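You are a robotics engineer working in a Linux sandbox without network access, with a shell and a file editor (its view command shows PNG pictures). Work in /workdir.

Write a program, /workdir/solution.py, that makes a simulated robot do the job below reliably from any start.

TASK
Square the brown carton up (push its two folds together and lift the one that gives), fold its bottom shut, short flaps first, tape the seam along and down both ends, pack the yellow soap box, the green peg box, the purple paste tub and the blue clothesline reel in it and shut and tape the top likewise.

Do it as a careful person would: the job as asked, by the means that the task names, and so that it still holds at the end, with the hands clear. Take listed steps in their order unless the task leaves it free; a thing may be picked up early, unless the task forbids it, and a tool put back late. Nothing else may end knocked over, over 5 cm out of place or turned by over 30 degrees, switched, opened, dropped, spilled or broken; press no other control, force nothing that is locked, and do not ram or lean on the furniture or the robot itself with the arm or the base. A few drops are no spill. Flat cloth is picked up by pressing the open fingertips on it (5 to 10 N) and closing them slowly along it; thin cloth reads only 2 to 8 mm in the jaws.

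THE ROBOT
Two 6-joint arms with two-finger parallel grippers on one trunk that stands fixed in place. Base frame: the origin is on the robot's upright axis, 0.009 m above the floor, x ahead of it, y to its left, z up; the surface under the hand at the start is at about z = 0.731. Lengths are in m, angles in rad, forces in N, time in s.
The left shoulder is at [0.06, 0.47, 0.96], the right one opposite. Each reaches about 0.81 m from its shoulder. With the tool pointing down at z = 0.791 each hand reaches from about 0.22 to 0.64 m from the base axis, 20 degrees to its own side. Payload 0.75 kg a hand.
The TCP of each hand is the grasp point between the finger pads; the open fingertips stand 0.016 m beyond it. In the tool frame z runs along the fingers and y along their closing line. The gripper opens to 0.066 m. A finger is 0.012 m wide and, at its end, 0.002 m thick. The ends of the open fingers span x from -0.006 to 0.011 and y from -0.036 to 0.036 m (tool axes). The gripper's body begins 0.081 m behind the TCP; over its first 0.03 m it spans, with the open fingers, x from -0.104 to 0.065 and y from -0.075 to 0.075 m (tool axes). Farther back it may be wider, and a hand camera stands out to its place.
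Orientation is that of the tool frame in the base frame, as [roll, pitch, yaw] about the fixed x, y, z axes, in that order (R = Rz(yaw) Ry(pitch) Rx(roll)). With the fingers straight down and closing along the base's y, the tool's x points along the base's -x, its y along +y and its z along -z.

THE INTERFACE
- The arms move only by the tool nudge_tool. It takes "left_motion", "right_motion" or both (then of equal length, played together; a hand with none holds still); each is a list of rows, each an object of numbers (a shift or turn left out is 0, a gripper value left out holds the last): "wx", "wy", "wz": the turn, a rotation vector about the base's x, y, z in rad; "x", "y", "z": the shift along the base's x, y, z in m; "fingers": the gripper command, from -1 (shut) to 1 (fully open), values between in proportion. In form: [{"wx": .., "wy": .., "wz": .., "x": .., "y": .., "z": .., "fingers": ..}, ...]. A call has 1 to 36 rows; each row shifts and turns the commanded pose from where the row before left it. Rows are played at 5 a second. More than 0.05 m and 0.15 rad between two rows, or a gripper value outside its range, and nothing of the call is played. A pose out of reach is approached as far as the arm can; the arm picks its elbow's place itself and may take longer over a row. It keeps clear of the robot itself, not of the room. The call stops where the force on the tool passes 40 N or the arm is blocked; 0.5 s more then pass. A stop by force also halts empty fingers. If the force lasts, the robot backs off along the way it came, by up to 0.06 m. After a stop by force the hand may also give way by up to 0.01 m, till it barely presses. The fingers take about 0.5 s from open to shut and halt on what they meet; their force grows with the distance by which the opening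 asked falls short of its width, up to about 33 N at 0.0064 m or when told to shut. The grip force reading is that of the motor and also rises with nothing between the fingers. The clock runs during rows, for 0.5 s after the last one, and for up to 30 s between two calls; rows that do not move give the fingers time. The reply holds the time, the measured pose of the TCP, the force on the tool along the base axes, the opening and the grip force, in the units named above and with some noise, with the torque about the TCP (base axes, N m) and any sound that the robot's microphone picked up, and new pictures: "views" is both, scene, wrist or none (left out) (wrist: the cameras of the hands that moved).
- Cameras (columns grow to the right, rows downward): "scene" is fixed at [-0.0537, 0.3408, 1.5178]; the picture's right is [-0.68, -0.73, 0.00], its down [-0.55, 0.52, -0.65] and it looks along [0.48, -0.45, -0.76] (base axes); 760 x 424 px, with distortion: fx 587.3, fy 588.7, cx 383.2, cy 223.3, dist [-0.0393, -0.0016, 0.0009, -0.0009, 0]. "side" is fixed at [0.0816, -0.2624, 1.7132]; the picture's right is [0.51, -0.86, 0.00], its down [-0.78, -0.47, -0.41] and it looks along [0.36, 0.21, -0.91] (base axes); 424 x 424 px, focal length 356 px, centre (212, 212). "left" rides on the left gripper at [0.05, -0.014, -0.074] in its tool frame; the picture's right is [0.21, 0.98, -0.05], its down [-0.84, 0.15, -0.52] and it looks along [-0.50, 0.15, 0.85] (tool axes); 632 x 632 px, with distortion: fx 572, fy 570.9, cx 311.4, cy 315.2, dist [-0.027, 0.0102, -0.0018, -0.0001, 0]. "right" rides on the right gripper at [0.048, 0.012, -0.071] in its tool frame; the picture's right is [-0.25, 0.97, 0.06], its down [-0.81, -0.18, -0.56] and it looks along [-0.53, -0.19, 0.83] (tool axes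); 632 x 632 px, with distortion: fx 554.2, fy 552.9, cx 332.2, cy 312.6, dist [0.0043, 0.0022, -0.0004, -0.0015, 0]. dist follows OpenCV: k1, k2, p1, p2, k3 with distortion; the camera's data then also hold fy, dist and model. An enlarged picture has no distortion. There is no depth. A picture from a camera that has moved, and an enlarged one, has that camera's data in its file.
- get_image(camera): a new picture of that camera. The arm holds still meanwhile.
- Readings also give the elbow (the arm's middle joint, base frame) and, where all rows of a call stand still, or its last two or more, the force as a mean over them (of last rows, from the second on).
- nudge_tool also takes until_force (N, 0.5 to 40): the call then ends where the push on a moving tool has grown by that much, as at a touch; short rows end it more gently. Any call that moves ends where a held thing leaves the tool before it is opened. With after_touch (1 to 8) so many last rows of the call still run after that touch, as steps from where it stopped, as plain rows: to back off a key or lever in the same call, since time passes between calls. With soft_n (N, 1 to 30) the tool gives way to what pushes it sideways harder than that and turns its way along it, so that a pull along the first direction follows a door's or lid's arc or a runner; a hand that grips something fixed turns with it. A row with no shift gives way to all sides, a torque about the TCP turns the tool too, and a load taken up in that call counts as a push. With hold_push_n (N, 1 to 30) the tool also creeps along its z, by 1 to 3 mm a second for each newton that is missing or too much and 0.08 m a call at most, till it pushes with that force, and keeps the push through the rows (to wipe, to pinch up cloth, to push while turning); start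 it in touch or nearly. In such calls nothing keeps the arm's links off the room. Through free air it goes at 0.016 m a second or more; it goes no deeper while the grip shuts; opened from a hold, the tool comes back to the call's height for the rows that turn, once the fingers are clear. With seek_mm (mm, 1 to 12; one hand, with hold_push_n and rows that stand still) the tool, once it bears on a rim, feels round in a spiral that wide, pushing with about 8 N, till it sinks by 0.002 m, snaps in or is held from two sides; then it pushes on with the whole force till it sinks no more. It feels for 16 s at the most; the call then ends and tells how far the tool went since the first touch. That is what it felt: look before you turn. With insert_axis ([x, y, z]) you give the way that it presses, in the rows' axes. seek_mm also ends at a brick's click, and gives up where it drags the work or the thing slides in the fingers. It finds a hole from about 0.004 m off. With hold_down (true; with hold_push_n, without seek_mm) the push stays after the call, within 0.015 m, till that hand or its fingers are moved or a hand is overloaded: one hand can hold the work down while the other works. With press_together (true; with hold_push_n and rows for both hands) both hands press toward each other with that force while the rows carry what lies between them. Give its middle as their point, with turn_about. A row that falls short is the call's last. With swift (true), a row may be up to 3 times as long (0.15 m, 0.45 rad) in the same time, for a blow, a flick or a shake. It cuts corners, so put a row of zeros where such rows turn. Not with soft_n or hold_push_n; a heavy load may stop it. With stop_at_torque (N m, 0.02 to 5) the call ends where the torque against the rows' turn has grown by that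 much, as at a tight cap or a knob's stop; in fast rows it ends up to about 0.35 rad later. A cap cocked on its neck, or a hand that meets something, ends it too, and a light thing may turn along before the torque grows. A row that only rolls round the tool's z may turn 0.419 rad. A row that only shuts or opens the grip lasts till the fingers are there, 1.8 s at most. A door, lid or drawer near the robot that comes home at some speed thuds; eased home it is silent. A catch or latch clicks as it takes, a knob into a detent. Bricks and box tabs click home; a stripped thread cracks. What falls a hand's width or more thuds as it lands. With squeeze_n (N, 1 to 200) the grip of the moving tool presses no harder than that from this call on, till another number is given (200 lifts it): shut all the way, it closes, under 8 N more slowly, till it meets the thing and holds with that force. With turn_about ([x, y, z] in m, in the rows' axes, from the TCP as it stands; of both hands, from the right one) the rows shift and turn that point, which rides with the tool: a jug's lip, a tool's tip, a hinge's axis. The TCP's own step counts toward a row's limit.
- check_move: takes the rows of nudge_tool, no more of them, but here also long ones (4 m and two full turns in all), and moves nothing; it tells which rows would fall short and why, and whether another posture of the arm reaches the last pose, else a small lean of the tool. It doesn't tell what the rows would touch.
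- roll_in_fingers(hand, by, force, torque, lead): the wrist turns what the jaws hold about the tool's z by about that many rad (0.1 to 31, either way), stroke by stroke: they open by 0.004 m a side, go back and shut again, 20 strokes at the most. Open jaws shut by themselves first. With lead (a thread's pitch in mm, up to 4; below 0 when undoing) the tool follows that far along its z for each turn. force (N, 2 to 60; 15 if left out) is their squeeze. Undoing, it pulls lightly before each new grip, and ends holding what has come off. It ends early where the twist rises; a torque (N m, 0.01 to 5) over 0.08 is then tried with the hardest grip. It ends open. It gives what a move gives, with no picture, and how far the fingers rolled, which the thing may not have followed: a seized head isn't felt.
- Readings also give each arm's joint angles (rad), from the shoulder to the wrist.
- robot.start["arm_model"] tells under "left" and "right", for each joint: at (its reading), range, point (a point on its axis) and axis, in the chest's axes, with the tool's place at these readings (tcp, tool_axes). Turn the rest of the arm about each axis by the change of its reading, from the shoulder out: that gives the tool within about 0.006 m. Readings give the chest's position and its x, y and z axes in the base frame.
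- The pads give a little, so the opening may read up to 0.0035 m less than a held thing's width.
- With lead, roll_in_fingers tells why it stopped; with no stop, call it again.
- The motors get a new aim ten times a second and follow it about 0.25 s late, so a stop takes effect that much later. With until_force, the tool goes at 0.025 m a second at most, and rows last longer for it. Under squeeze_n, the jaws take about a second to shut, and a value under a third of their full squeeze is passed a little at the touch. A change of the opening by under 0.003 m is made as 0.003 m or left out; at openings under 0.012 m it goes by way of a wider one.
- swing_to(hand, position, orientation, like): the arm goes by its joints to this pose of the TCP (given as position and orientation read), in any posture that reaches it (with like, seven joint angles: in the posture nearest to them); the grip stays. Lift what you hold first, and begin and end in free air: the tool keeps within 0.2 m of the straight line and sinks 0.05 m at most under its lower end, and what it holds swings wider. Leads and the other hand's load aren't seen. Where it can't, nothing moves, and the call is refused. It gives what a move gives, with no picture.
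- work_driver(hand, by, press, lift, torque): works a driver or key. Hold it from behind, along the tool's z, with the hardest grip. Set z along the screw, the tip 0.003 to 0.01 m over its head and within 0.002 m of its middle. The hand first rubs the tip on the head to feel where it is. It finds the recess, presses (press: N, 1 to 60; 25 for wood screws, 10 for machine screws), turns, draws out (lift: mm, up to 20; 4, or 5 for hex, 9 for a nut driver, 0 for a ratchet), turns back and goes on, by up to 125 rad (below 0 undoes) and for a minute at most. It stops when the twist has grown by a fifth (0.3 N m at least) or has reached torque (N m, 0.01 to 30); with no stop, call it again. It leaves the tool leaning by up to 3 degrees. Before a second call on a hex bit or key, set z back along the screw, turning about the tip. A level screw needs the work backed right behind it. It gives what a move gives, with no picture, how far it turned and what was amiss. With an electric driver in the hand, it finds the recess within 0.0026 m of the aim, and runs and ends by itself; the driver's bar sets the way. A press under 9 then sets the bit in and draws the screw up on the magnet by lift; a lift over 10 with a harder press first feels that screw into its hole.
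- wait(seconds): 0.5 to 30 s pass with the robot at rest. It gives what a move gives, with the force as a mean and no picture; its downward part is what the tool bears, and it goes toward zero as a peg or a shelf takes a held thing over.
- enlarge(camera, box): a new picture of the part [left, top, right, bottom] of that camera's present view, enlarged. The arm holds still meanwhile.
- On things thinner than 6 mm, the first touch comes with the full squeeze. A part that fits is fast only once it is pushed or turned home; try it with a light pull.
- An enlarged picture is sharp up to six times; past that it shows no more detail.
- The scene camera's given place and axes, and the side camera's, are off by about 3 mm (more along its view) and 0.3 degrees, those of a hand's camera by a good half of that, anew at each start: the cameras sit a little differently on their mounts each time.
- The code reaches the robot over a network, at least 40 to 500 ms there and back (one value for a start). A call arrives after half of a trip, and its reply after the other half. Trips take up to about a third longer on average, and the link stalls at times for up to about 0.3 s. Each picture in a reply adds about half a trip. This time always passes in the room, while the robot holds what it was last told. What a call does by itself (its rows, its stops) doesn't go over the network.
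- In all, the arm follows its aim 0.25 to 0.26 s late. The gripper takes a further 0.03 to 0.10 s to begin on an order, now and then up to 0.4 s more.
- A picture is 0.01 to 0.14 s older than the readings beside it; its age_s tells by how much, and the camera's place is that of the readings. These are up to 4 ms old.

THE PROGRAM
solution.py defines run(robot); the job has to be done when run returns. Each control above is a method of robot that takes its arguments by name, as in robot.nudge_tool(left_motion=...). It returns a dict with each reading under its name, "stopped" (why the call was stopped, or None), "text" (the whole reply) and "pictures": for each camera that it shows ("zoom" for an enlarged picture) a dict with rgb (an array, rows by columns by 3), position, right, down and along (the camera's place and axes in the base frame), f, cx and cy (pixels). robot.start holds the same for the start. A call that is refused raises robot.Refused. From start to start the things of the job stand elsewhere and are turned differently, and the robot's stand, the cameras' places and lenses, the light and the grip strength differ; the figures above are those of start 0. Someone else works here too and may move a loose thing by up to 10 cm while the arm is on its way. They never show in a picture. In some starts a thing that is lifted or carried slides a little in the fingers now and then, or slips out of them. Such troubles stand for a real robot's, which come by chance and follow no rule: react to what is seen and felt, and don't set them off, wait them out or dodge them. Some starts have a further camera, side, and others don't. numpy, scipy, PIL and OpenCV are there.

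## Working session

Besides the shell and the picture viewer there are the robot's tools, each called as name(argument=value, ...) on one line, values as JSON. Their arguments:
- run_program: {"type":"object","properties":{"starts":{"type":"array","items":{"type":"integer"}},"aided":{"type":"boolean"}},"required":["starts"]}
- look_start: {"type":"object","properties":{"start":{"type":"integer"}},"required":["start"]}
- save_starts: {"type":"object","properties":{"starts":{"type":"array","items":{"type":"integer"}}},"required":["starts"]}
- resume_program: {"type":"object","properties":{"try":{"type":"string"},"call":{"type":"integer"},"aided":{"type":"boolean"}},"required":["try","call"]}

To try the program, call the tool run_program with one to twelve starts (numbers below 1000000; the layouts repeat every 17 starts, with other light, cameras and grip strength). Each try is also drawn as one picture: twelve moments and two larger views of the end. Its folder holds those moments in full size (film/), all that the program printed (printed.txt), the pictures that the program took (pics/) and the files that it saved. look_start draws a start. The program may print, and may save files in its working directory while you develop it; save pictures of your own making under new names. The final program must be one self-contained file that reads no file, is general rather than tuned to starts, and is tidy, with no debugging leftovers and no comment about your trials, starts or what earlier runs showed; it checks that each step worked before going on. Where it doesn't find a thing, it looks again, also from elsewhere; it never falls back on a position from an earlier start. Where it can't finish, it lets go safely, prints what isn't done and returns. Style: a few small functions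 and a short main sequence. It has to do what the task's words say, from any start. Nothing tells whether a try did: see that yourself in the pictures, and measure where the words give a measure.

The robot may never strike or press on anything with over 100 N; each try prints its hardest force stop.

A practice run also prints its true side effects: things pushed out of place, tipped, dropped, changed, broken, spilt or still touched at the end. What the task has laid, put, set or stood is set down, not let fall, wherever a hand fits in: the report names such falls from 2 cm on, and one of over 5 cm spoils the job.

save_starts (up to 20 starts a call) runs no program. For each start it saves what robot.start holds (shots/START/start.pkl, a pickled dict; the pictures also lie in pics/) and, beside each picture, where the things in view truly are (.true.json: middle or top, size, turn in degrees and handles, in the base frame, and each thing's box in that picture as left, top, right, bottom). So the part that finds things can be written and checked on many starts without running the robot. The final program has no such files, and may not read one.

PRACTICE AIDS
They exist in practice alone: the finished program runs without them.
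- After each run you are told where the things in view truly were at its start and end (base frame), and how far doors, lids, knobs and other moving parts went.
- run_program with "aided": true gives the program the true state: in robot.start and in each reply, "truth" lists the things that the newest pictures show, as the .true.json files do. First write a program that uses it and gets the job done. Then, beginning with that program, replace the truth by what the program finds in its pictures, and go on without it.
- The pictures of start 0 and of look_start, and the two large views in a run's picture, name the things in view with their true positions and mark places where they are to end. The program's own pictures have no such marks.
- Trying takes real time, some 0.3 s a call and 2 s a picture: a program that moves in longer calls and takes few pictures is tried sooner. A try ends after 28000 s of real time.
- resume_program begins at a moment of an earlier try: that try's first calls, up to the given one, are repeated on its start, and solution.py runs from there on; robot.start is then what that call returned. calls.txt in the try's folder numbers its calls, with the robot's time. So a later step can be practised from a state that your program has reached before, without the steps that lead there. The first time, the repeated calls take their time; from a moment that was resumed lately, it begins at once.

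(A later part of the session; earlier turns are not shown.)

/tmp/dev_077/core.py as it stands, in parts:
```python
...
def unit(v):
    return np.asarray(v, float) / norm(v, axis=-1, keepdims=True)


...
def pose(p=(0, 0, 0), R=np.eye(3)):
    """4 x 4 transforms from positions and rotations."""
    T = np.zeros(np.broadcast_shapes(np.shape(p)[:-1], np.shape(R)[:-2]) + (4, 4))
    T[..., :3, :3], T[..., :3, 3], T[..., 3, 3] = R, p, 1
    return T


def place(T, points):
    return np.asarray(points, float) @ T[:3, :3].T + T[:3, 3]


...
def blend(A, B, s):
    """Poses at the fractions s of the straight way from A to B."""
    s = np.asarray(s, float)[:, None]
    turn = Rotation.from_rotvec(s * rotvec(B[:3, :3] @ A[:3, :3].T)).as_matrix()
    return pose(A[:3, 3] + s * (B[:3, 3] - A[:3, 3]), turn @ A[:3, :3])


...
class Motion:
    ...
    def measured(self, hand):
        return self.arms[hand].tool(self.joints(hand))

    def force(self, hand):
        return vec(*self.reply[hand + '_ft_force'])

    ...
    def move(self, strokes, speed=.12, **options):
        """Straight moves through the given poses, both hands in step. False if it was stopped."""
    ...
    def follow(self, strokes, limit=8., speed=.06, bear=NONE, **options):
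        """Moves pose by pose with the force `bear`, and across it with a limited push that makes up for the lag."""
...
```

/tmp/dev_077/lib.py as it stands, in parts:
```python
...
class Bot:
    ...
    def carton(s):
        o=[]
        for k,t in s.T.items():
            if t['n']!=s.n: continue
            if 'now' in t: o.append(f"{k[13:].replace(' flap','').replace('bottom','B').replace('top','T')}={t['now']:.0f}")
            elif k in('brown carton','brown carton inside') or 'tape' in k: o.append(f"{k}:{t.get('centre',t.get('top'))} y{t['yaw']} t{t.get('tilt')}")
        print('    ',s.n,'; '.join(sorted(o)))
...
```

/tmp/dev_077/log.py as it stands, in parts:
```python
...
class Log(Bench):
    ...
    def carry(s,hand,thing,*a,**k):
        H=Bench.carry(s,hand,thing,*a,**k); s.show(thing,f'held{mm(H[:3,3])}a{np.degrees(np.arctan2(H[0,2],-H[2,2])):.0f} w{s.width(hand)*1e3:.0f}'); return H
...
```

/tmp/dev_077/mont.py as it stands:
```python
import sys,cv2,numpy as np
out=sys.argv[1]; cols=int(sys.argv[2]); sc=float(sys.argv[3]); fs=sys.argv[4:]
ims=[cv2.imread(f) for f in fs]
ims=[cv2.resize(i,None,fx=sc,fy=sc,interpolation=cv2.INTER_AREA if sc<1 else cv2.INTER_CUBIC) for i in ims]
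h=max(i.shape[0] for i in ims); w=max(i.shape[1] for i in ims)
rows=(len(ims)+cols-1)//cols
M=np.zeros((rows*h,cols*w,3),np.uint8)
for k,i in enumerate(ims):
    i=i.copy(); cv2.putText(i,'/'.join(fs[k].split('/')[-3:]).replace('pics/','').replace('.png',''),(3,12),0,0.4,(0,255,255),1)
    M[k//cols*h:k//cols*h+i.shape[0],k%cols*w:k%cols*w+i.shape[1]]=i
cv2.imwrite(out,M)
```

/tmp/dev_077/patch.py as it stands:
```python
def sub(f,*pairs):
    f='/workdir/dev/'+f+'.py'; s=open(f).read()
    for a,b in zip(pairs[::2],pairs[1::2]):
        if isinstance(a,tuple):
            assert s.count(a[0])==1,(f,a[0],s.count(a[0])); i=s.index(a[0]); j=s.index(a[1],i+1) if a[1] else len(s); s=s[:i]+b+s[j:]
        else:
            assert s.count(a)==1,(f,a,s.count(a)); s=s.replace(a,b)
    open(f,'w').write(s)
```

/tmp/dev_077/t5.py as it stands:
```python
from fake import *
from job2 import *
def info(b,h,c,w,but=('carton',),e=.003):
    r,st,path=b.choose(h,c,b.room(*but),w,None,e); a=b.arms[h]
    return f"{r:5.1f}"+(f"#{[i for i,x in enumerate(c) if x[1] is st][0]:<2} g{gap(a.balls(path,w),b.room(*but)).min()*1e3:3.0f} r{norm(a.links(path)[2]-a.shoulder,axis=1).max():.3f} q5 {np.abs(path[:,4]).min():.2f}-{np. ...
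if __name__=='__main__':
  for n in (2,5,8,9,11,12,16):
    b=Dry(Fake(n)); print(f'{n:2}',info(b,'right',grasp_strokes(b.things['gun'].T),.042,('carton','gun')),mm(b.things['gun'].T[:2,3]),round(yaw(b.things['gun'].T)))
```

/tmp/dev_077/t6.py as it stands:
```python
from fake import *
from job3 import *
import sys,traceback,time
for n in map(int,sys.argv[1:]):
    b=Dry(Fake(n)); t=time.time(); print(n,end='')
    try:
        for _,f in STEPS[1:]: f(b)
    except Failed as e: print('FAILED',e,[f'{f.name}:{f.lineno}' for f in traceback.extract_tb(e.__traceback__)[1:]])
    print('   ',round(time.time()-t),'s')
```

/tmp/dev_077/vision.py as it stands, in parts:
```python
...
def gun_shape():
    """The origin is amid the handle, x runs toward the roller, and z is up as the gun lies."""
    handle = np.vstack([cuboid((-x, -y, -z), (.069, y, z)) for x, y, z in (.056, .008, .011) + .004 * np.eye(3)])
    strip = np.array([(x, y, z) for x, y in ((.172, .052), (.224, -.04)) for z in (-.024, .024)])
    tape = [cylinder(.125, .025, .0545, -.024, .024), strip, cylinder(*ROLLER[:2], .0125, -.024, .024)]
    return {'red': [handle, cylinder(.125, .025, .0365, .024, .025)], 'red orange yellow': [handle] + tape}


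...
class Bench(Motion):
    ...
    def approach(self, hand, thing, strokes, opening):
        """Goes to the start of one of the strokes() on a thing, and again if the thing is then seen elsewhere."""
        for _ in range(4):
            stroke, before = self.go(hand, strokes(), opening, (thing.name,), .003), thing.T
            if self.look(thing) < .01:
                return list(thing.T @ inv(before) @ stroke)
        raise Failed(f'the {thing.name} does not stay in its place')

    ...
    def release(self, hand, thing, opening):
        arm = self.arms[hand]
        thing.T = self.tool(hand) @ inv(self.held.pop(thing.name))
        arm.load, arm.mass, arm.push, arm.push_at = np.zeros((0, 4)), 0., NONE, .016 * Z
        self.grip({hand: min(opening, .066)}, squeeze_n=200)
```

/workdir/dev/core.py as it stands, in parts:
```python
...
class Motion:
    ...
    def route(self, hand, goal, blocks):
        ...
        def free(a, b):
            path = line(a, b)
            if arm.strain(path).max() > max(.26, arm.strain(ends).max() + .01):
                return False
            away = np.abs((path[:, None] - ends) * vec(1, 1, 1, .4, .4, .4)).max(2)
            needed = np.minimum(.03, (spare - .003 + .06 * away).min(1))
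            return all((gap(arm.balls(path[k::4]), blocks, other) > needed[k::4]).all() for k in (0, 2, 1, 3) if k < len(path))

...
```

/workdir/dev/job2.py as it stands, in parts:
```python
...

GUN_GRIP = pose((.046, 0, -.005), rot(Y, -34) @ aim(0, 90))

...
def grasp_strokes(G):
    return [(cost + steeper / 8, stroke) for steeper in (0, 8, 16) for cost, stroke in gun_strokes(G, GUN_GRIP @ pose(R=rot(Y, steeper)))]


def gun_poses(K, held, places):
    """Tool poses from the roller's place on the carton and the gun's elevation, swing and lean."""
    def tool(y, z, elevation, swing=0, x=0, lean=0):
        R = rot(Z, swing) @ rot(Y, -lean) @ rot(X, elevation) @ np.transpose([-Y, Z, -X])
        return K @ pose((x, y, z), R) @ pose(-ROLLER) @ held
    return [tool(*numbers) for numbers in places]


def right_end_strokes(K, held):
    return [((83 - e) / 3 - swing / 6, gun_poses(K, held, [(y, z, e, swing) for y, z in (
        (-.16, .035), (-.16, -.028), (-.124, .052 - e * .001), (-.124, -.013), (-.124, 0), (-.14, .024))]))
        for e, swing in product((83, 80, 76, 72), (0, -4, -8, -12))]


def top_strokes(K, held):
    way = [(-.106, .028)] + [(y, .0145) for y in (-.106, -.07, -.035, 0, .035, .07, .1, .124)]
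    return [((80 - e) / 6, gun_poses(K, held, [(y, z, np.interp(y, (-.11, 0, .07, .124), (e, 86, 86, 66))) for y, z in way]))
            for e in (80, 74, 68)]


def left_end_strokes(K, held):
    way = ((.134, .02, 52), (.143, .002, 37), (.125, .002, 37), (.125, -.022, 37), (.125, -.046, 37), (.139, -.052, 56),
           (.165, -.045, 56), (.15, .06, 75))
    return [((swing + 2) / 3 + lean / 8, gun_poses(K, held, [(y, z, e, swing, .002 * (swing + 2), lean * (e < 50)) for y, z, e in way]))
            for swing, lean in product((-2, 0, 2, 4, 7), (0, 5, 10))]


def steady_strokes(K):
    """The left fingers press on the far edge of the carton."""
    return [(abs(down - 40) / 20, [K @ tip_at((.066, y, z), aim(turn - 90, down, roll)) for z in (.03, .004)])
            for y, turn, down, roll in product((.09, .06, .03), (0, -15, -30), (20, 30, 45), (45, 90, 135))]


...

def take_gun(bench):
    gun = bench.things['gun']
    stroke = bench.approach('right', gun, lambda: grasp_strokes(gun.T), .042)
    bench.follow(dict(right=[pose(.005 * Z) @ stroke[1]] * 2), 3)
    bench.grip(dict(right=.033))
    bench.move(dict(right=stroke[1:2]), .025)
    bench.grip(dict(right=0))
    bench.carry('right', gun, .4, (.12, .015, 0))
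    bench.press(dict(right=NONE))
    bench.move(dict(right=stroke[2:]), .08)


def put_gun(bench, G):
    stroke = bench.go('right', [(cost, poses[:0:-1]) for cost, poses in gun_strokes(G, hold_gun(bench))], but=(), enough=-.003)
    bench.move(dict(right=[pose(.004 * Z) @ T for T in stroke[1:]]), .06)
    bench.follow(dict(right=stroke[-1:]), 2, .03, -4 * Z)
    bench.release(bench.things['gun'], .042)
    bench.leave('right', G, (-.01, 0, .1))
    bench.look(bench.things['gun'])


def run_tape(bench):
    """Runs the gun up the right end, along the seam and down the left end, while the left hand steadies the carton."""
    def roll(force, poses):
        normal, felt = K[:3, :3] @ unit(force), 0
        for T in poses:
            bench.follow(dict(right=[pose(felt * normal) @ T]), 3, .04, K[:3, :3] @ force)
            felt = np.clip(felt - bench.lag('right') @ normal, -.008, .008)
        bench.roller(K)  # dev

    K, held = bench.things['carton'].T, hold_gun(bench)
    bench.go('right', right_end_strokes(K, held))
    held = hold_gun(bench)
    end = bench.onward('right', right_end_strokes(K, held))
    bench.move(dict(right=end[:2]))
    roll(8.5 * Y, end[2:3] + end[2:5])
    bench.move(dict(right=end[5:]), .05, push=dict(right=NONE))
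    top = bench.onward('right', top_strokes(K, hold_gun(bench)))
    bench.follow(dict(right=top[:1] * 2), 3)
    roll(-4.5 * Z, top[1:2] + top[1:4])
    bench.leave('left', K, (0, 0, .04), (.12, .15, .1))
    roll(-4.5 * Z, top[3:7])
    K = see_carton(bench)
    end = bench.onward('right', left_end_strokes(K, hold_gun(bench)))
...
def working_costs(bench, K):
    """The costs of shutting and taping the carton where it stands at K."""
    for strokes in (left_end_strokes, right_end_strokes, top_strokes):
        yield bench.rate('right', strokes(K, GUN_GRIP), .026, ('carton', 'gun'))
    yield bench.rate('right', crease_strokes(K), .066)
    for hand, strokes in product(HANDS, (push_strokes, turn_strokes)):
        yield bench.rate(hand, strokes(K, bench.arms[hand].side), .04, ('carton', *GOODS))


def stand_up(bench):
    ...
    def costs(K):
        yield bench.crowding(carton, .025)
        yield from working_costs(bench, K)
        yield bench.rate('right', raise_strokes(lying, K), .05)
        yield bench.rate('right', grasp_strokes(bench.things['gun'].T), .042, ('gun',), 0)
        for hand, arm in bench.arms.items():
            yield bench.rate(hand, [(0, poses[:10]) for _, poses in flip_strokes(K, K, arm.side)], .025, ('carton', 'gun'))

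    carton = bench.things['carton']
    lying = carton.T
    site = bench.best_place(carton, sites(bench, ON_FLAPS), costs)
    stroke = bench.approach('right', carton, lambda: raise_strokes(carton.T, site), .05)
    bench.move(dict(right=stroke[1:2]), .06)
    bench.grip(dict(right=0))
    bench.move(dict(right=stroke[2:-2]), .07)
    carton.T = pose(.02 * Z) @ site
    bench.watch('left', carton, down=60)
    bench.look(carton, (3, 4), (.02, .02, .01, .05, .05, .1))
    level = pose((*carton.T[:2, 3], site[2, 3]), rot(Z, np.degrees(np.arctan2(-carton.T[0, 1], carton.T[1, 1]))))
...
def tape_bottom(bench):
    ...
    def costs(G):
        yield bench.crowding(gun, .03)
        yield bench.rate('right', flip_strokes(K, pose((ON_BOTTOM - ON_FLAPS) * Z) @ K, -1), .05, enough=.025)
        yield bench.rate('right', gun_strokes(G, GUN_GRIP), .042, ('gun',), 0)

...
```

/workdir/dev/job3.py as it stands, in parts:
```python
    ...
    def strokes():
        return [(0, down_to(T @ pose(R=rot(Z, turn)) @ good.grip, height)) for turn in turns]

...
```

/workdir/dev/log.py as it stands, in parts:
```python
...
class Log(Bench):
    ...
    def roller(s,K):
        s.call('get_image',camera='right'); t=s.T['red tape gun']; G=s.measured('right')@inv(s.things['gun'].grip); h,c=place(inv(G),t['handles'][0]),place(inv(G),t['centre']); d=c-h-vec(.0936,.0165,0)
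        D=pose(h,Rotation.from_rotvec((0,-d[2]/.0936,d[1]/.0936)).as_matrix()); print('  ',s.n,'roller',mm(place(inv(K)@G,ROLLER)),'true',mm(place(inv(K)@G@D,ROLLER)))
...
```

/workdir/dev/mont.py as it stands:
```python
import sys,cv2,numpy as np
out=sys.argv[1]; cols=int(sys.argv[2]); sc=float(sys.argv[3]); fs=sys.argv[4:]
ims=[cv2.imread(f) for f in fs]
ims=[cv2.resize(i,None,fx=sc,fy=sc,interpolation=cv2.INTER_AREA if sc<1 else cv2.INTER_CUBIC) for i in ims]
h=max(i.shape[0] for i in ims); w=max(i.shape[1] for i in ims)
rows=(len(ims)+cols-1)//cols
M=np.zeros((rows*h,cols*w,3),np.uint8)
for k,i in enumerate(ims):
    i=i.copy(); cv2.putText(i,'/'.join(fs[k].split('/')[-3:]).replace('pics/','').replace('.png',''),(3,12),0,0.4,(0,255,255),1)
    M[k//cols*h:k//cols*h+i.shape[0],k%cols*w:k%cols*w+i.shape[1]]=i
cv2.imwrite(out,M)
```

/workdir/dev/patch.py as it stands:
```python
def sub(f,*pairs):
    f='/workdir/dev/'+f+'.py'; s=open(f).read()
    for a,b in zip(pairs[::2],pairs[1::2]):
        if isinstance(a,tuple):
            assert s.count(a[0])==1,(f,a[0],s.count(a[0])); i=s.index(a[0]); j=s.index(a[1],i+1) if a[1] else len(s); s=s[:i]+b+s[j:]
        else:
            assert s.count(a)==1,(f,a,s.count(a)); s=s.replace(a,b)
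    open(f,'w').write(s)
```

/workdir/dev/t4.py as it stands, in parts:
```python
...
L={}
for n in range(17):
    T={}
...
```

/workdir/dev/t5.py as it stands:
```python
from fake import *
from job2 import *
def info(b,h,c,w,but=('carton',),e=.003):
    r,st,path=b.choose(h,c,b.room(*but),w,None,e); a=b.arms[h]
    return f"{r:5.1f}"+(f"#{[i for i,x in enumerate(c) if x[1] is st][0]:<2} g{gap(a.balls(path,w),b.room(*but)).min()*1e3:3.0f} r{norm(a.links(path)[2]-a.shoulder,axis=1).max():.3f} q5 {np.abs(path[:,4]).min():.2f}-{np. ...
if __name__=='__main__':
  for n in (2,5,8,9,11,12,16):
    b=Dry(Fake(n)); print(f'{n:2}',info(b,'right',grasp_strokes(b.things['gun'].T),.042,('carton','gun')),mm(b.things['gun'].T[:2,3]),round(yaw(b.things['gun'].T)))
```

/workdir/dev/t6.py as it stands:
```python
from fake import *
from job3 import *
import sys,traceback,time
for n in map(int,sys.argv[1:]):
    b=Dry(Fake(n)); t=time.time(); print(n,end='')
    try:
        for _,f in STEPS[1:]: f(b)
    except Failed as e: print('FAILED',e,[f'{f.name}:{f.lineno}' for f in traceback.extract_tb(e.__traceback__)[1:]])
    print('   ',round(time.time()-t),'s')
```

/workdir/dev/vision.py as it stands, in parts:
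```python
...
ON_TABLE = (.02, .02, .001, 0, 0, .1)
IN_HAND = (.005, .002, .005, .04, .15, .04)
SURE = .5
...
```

View /workdir/pics/layouts.png

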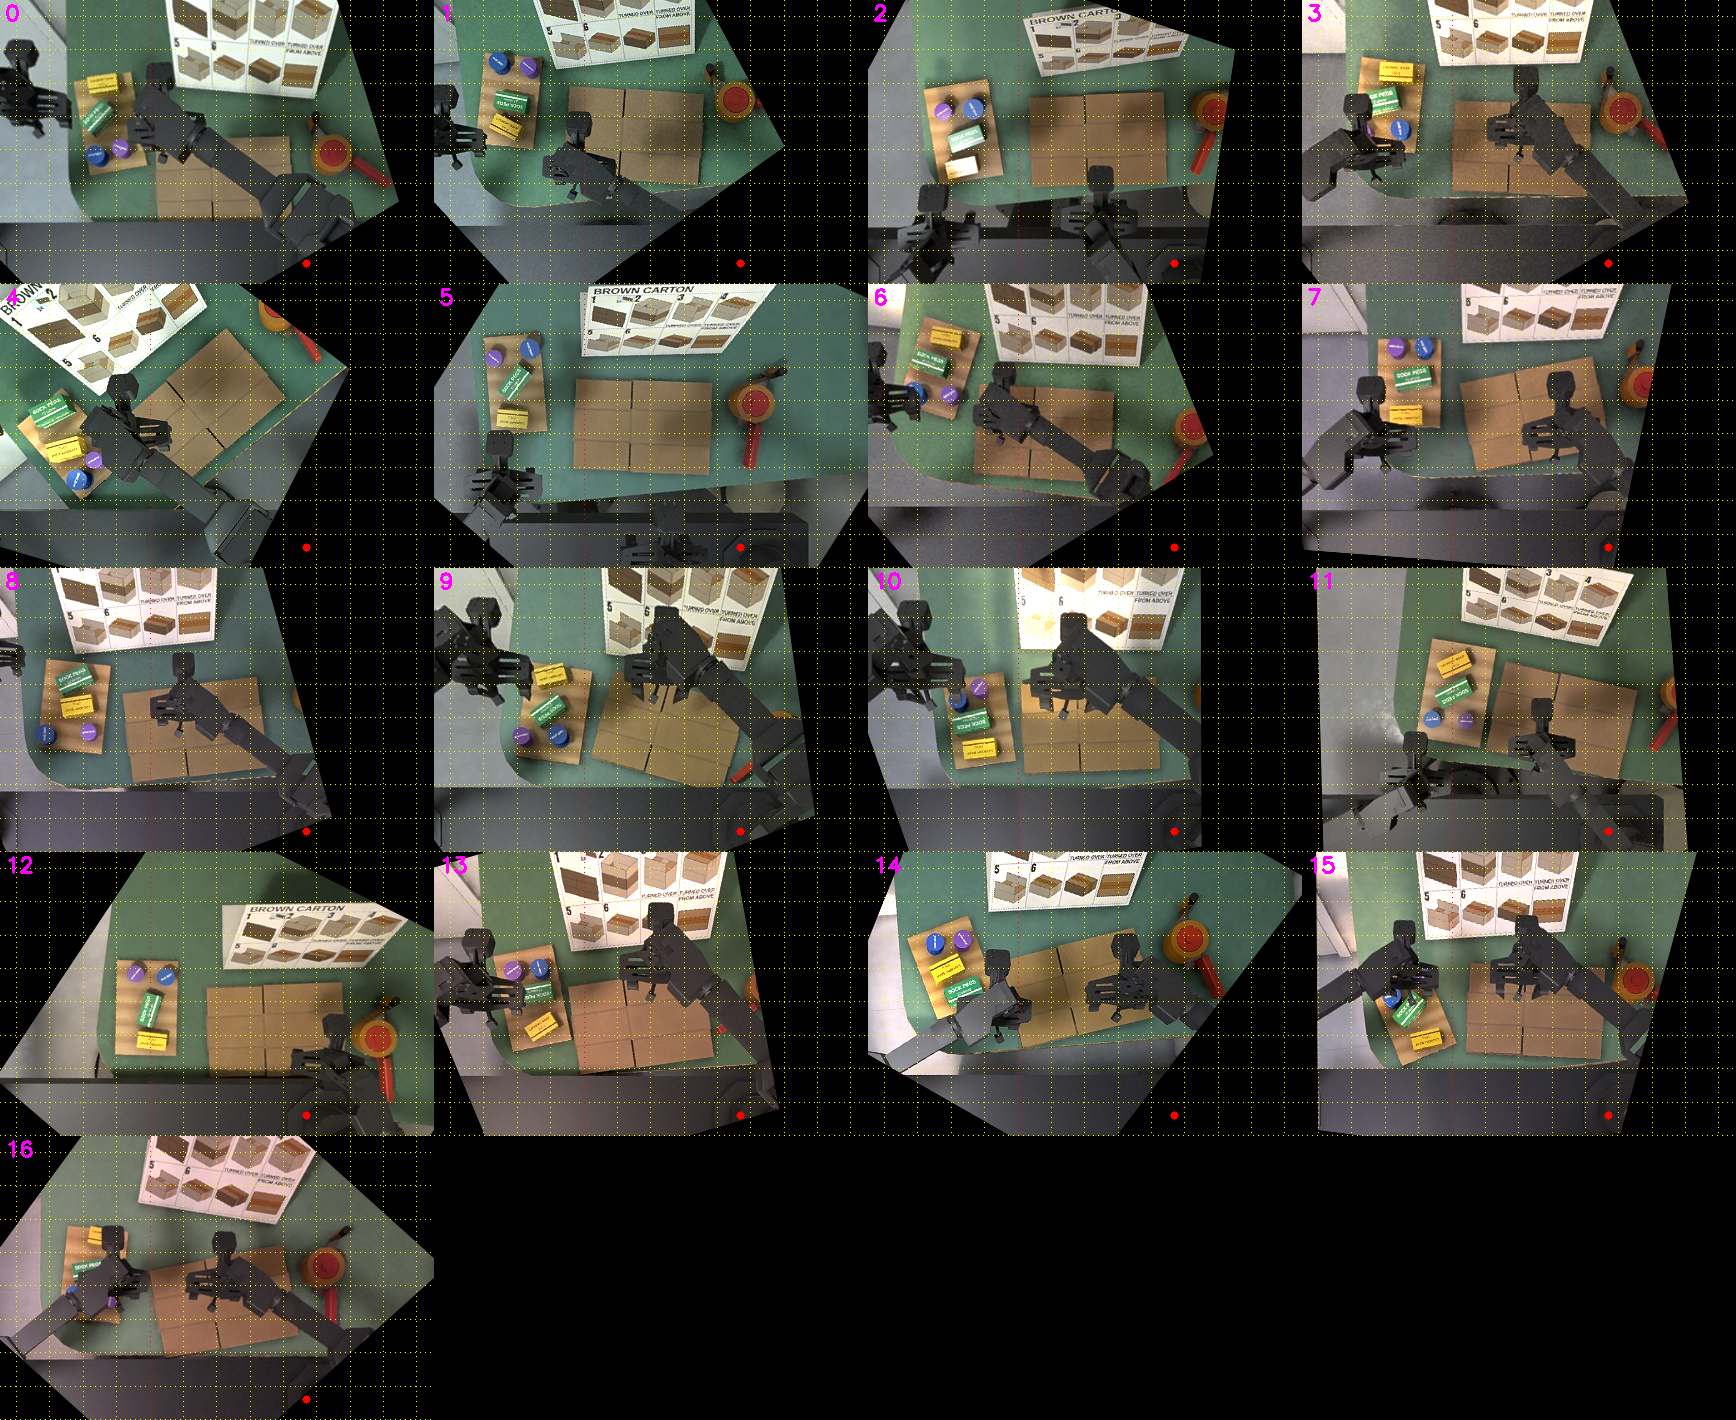

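```bash
cd /workdir; cp -r dev /tmp/dev_078
cat > /tmp/p.py <<'E'
import sys; sys.path.insert(0,'/workdir/dev')
from patch import sub
sub('core','max(.26, arm.strain','max(.2, arm.strain')
sub('job2',
('GUN_GRIP = ','def gun_poses'),
'''def gun_grip(slant=32):
    """The tool's pose on the gun. The more the fingers slant along the handle, the firmer they hold it."""
    return pose(.043 * X, rot(Y, -slant) @ aim(0, 90, 180)) @ pose(.006 * Z)


def gun_strokes(G, held):
    """The fingers come down on the handle and tip the gun up on its nose, first letting it swivel to the slant of `held`."""
    corners, pivot = np.vstack(gun_shape()['red orange yellow']) - .005 * Z, pose(.043 * X)
    inward = unit(vec(*Arm('right').shoulder[:2], G[2, 3]) - G[:3, 3])

    def stroke(slant, turn, back, way):
        swivel = rot(Y, np.degrees(np.arcsin(held[0, 2])) - slant)
        tips = [*blend(pose(), pose(R=swivel), (0, .5)), *blend(pose(R=swivel), pose(R=rot(rot(Z, way) @ Y, 52)), (0, .3, .6, 1))]
        poses = [pose(inward * back * i / 5) @ G @ pivot @ pose(R=rot(Z, turn)) @ T @ inv(pivot) for i, T in enumerate(tips)]
        poses = [pose((G[2, 3] - .029 - place(T, corners)[:, 2].min()) * Z) @ T @ grip
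                 for T, grip in zip(poses, blend(gun_grip(slant), held, (0, .5, 1, 1, 1, 1)))]
        return [pose(.08 * Z) @ poses[0]] + poses + [pose(.04 * Z) @ poses[-1]]
    return [(abs(slant - 20) / 40 + abs(turn) / 10 + 3 * abs(back) + abs(way) / 100, stroke(slant, turn, back, way))
            for slant, turn, back, way in product((0, 15, 28), (0, 8, -8, 16, -16), (0, .12, -.1), (0, 40, -40))]


''',
('def right_end_strokes','def steady_strokes'),
'''def right_end_strokes(K, held):
    way = ((-.16, .03), (-.16, -.042), (-.124, -.042), (-.124, -.02), (-.124, 0), (-.138, .022))
    return [(abs(e - 115) / 15, gun_poses(K, held, [(y, z, e) for y, z in way])) for e in (115, 125, 100, 88)]


def top_strokes(K, held):
    way = [(-.108, .026)] + [(y, .0145) for y in (-.108, -.07, -.035, 0, .035, .07, .1, .124)]
    return [(abs(e - 100) / 15, gun_poses(K, held, [(y, z, np.interp(y, (-.11, 0, .07, .124), (e, e, 86, 66))) for y, z in way]))
            for e in (100, 112, 88)]


def left_end_strokes(K, held):
    def stroke(e, swing, lean):
        way = ((.134, .02, 50), (.143, .002, e), (.125, .002, e), (.125, -.022, e), (.125, -.046, e), (.139, -.052, 56),
               (.165, -.045, 56), (.15, .06, 75))
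        return gun_poses(K, held, [(y, z, up, swing, 0, lean * (up == e)) for y, z, up in way])
    return [((e - 29) / 3 + swing / 2 + lean / 8, stroke(e, swing, lean)) for e, swing, lean in product((29, 33, 37), (0, 3, 6), (0, 6, 12))]


''',
('def take_gun','def put_gun'),
'''def take_gun(bench):
    gun = bench.things['gun']
    stroke = bench.approach('right', gun, lambda: gun_strokes(gun.T, gun_grip()), .05)
    bench.follow(dict(right=[pose(.005 * Z) @ stroke[1], stroke[1]]), 3)
    bench.grip(dict(right=0), squeeze_n=12)
    bench.carry('right', gun, .25)
    bench.move(dict(right=stroke[2:4]), .06, push=dict(right=NONE))
    bench.grip(dict(right=0), squeeze_n=200)
    gun.T = bench.measured('right') @ inv(gun_grip())
    bench.carry('right', gun, .4, (.12, .015, 0))
    bench.move(dict(right=stroke[4:]), .08)


''',
'''    def roll(force, poses):
        normal, felt = K[:3, :3] @ unit(force), 0
        for T in poses:
            bench.follow(dict(right=[pose(felt * normal) @ T]), 3, .04, K[:3, :3] @ force)
            felt = np.clip(felt - bench.lag('right') @ normal, -.008, .008)
        bench.roller(K)  # dev
''','''    def roll(force, poses):
        felt = 0
        for T in poses:
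            bench.follow(dict(right=[pose(felt * Z) @ T]), 3, .04, K[:3, :3] @ force)
            felt = np.clip(felt + bench.lag('right')[2] * unit(force)[2], -.008, .008)
            force[2] or bench.roller(K)  # dev
        force[2] and bench.roller(K)  # dev
''','roll(8.5 * Y','roll(6 * Y',
"bench.release(bench.things['gun'], .042)","bench.release(bench.things['gun'], .05)",
'strokes(K, GUN_GRIP)','strokes(K, gun_grip())',
"grasp_strokes(bench.things['gun'].T), .042","grasps, .05",
"    lying = carton.T\n","    lying, grasps = carton.T, gun_strokes(bench.things['gun'].T, gun_grip())\n",
'gun_strokes(G, GUN_GRIP), .042','gun_strokes(G, gun_grip()), .05')
sub('vision','IN_HAND = (.005, .002, .005, .04, .15, .04)','IN_HAND = (.005, .002, .005, .06, .15, .08)')
sub('t5','grasp_strokes(b.things[\'gun\'].T),.042','gun_strokes(b.things[\'gun\'].T,gun_grip()),.05','(2,5,8,9,11,12,16)','range(17)')
E
python3 /tmp/p.py && cd dev && (python3 t5.py > /tmp/a & python3 t6.py 5; wait; cat /tmp/a)
```

```text
5   place carton [ 420. -210.] 20 5.9 [0.  0.8 0.1 0.  0.  0.1 0.1 0.  1.4 0.5 2.1 0.1 0. ]
   place gun [ 417. -686.] -10 1.9 [0.  0.6 0.2]
   place carton [ 420. -210.] 20 5.2 [0.  0.1 0.1 0.1 0.1 3.2 0.1 0.8 0.1 0.1 0.1]
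   place soap b [360.   0.] 30 1.9 [0.  1.7 0.2]
   place peg bo [360.   0.] 0 1.6 [0.  1.5 0.1]
   place paste  [360.   0.] 0 1.6 [0.  1.  0.6]
   place clothe [360.   0.] 30 2.0 [0.  0.9 1.1]
FAILED the right hand cannot reach its work ['tape_top:333', 'run_tape:210', 'onward:405']
    37 s
 0   0.2#45 g  8 r0.384 q5 0.58-1.27 (326 -659) 55
 1   0.2#45 g  8 r0.521 q5 0.71-1.60 (485 -558) 55
 2   0.7#46 g  8 r0.447 q5 0.33-1.47 (387 -540) -28
 3   0.2#45 g  8 r0.495 q5 0.59-1.55 (439 -592) 42
 4   2.8#103 g  9 r0.575 q5 0.70-1.10 (665 -469) 31
 5   2.1#81 g  8 r0.451 q5 0.29-1.58 (367 -486) -10
 6   0.7#0  g  7 r0.375 q5 0.44-1.48 (290 -476) -30
 7   0.2#45 g  8 r0.527 q5 0.72-1.63 (450 -661) 38
 8   2.3#27 g  7 r0.408 q5 0.52-1.52 (318 -505) 0
 9   0.7#0  g  7 r0.333 q5 0.37-1.44 (252 -498) -55
10   0.6#0  g  7 r0.343 q5 0.40-1.46 (204 -611) 0
11   1.6#64 g  8 r0.446 q5 0.30-1.45 (356 -627) -35
12   0.2#45 g  8 r0.350 q5 0.36-1.38 (171 -687) 5
13   0.3#45 g  8 r0.398 q5 0.40-1.44 (344 -445) -55
14   0.2#45 g  8 r0.546 q5 0.54-1.78 (467 -562) 20
15   0.2#45 g  8 r0.450 q5 0.60-1.44 (385 -641) 45
16   1.9#11 g  7 r0.394 q5 0.53-1.49 (317 -529) -3
```

```bash
cd /workdir; cat > /tmp/p.py <<'E'
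import sys; sys.path.insert(0,'/workdir/dev')
from patch import sub
sub('job2',"bench.go('right', right_end_strokes(K, held))","bench.go('right', [(a + b, end + top) for (a, end), (b, top) in product(right_end_strokes(K, held), top_strokes(K, held))])")
E
python3 /tmp/p.py
```

```text
(no output)
```

resume_program(try="078_start5", call=228, aided=true)

```text
start 5: the program ran to its end; ended at 671 s after 89 calls; force stops 0; side effects: none; picture: runs/079_start5/film.png
truly, at the start (base frame, m): brown carton middle [0.429, -0.085, 0.744], turned -92.0 degrees; yellow soap box middle [0.455, 0.213, 0.772], turned 85.0 degrees; brown carton inside top [0.385, -0.084, 0.831], turned -92.0 degrees; green peg box middle [0.558, 0.206, 0.774], turned -37.0 degrees; purple paste tub middle [0.629, 0.265, 0.774], turned 51.0 degrees; blue clothesline reel middle [0.656, 0.163, 0.774], turned 21.0 degrees; goods board middle [0.553, 0.207, 0.749], turned -85.0 degrees; brown carton left bottom flap middle [0.341, -0.047, 0.751], turned to 0.0 degrees (shut 90.0, open 0.0); brown carton front bottom flap middle [0.336, -0.082, 0.744], turned to 0.0 degrees (shut 90.0, open 0.0); brown carton back bottom flap middle [0.329, -0.252, 0.754], turned to 0.0 degrees (shut 90.0, open 0.0); brown carton left wall middle [0.431, -0.05, 0.751], turned to 2.0 degrees (shut 90.0, open 0.0); brown carton right bottom flap middle [0.332, -0.287, 0.747], turned to -0.0 degrees (shut 90.0, open 0.0); brown carton back wall middle [0.423, -0.255, 0.754], turned to 178.0 degrees (shut 90.0, open 0.0); brown carton left top flap middle [0.52, -0.054, 0.751], turned to 0.0 degrees (shut 90.0, open 0.0); brown carton front top flap middle [0.523, -0.089, 0.744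], turned to 0.0 degrees (shut 90.0, open 0.0); brown carton back top flap middle [0.517, -0.259, 0.754], turned to 0.0 degrees (shut 90.0, open 0.0)
truly, at the end (base frame, m): brown carton middle [0.272, -0.259, 0.879], turned -73.0 degrees; yellow soap box middle [0.455, 0.213, 0.772], turned 85.0 degrees; brown carton inside top [0.354, -0.234, 0.923], turned -73.0 degrees; green peg box middle [0.558, 0.206, 0.774], turned -37.0 degrees; purple paste tub middle [0.629, 0.265, 0.774], turned 51.0 degrees; blue clothesline reel middle [0.656, 0.163, 0.774], turned 21.0 degrees; red tape gun middle [0.467, -0.68, 0.771], turned -3.0 degrees; brown carton left wall middle [0.32, -0.12, 0.879], turned to 87.8 degrees (shut 90.0, open 0.0); brown carton left bottom flap middle [0.331, -0.162, 0.926], turned to 89.7 degrees (shut 90.0, open 0.0); brown carton back bottom flap middle [0.398, -0.227, 0.93], turned to 89.6 degrees (shut 90.0, open 0.0); brown carton back wall middle [0.439, -0.215, 0.879], turned to 92.2 degrees (shut 90.0, open 0.0); goods board middle [0.553, 0.207, 0.749], turned -85.0 degrees; brown carton right wall middle [0.391, -0.354, 0.879], turned to 87.8 degrees (shut 90.0, open 0.0); brown carton left top flap middle [0.32, -0.12, 0.789], turned to -0.0 degrees (shut 90.0, open 0.0); brown carton right top flap middle [0.391, -0.354, 0.789], turned to 0.0 degrees (shut 90.0, open 0.0); brown carton front bottom flap middle [0.313, -0.247, 0.93], turned to 89.6 degrees (shut 90.0, open 0.0)
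truly, parts that move: brown carton left bottom flap turns from 90 (shut) to 0 (open) degrees: 0 at the start, 0 to 101.5 on the way, 89.7 at the end; brown carton front bottom flap turns from 90 (shut) to 0 (open) degrees: 0 at the start, 0 to 90.3 on the way, 89.6 at the end; brown carton back bottom flap turns from 90 (shut) to 0 (open) degrees: 0 at the start, -11.9 to 90.3 on the way, 89.6 at the end; brown carton left wall turns from 90 (shut) to 0 (open) degrees: 2 at the start, 2 to 93.7 on the way, 87.8 at the end; brown carton right bottom flap turns from 90 (shut) to 0 (open) degrees: -0 at the start, -0 to 154 on the way, 93.8 at the end; brown carton back wall turns from 90 (shut) to 0 (open) degrees: 178 at the start, 86.3 to 178 on the way, 92.2 at the end; brown carton left top flap turns from 90 (shut) to 0 (open) degrees: 0 at the start, 0 to 0 on the way, -0 at the end; brown carton front top flap turns from 90 (shut) to 0 (open) degrees: 0 at the start, 0 to 1.9 on the way, 1.5 at the end
   place gun [ 376. -681.] -10 1.8 [0.  0.6 0.2]
   235 look gun q0.67 (376 -483)-9 err (9 3 0)(9 5 0)
   244 held(45 0 -7)a37 w22 gun q0.65 (401 -481)-27 err (7 4 -1)(4 -0 -1)
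   248 held(44 -0 -10)a35 w22 gun q0.67 (439 -512)-163 err (4 3 -0)(1 4 1)
[250] rip    251 roller (-2 -122 -40) true (-2 -140 -52)
   253 roller (-2 -122 -40) true (-2 -140 -52)
[254] rip    255 roller (-2 -120 -20) true (-5 -137 -31)
[256] rip    257 roller (-2 -120 0) true (-3 -139 -11)
   261 held(42 -0 -10)a36 w22 gun q0.65 (432 -490)-163 err (4 2 -0)(-0 5 -1)
   268 roller (0 -34 12) true (-3 -37 13)
[270] snap, rip [272] rip [273] rip [274] rip    275 roller (1 70 13) true (-2 69 15)
   278 look carton q0.97 (358 -234)16 err (3 2 -0) r(-0 0 -1) -2/-2 90/90 90/90 88/90 96/94
   280 held(40 -1 -7)a35 w22 gun q0.64 (348 -186)-163 err (3 5 -4)(2 5 -3)
[288] rip [289] rip    290 roller (-7 131 4) true (-8 127 8)
[293] rip    294 roller (-2 126 -1) true (-10 133 -8)
   296 roller (-2 125 -1) true (-10 133 -8)
[297] rip    298 roller (2 124 -15) true (-7 133 -23)
[299] rip    300 roller (2 123 -42) true (-8 134 -52)
[305] snap    308 held(36 -2 -7)a38 w22 gun q0.46 (306 -64)-163 err (0 6 -7)(4 -1 -2)
   317 look gun q0.59 (390 -690)-0 err (17 3 8)(13 12 -30)
== 317 done: taping the bottom
```

```bash
cd /workdir; python3 dev/mont.py pics/a.png 1 .95 runs/079_start5/look{235,248,280,308}.jpg
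```

```text
(no output)
```

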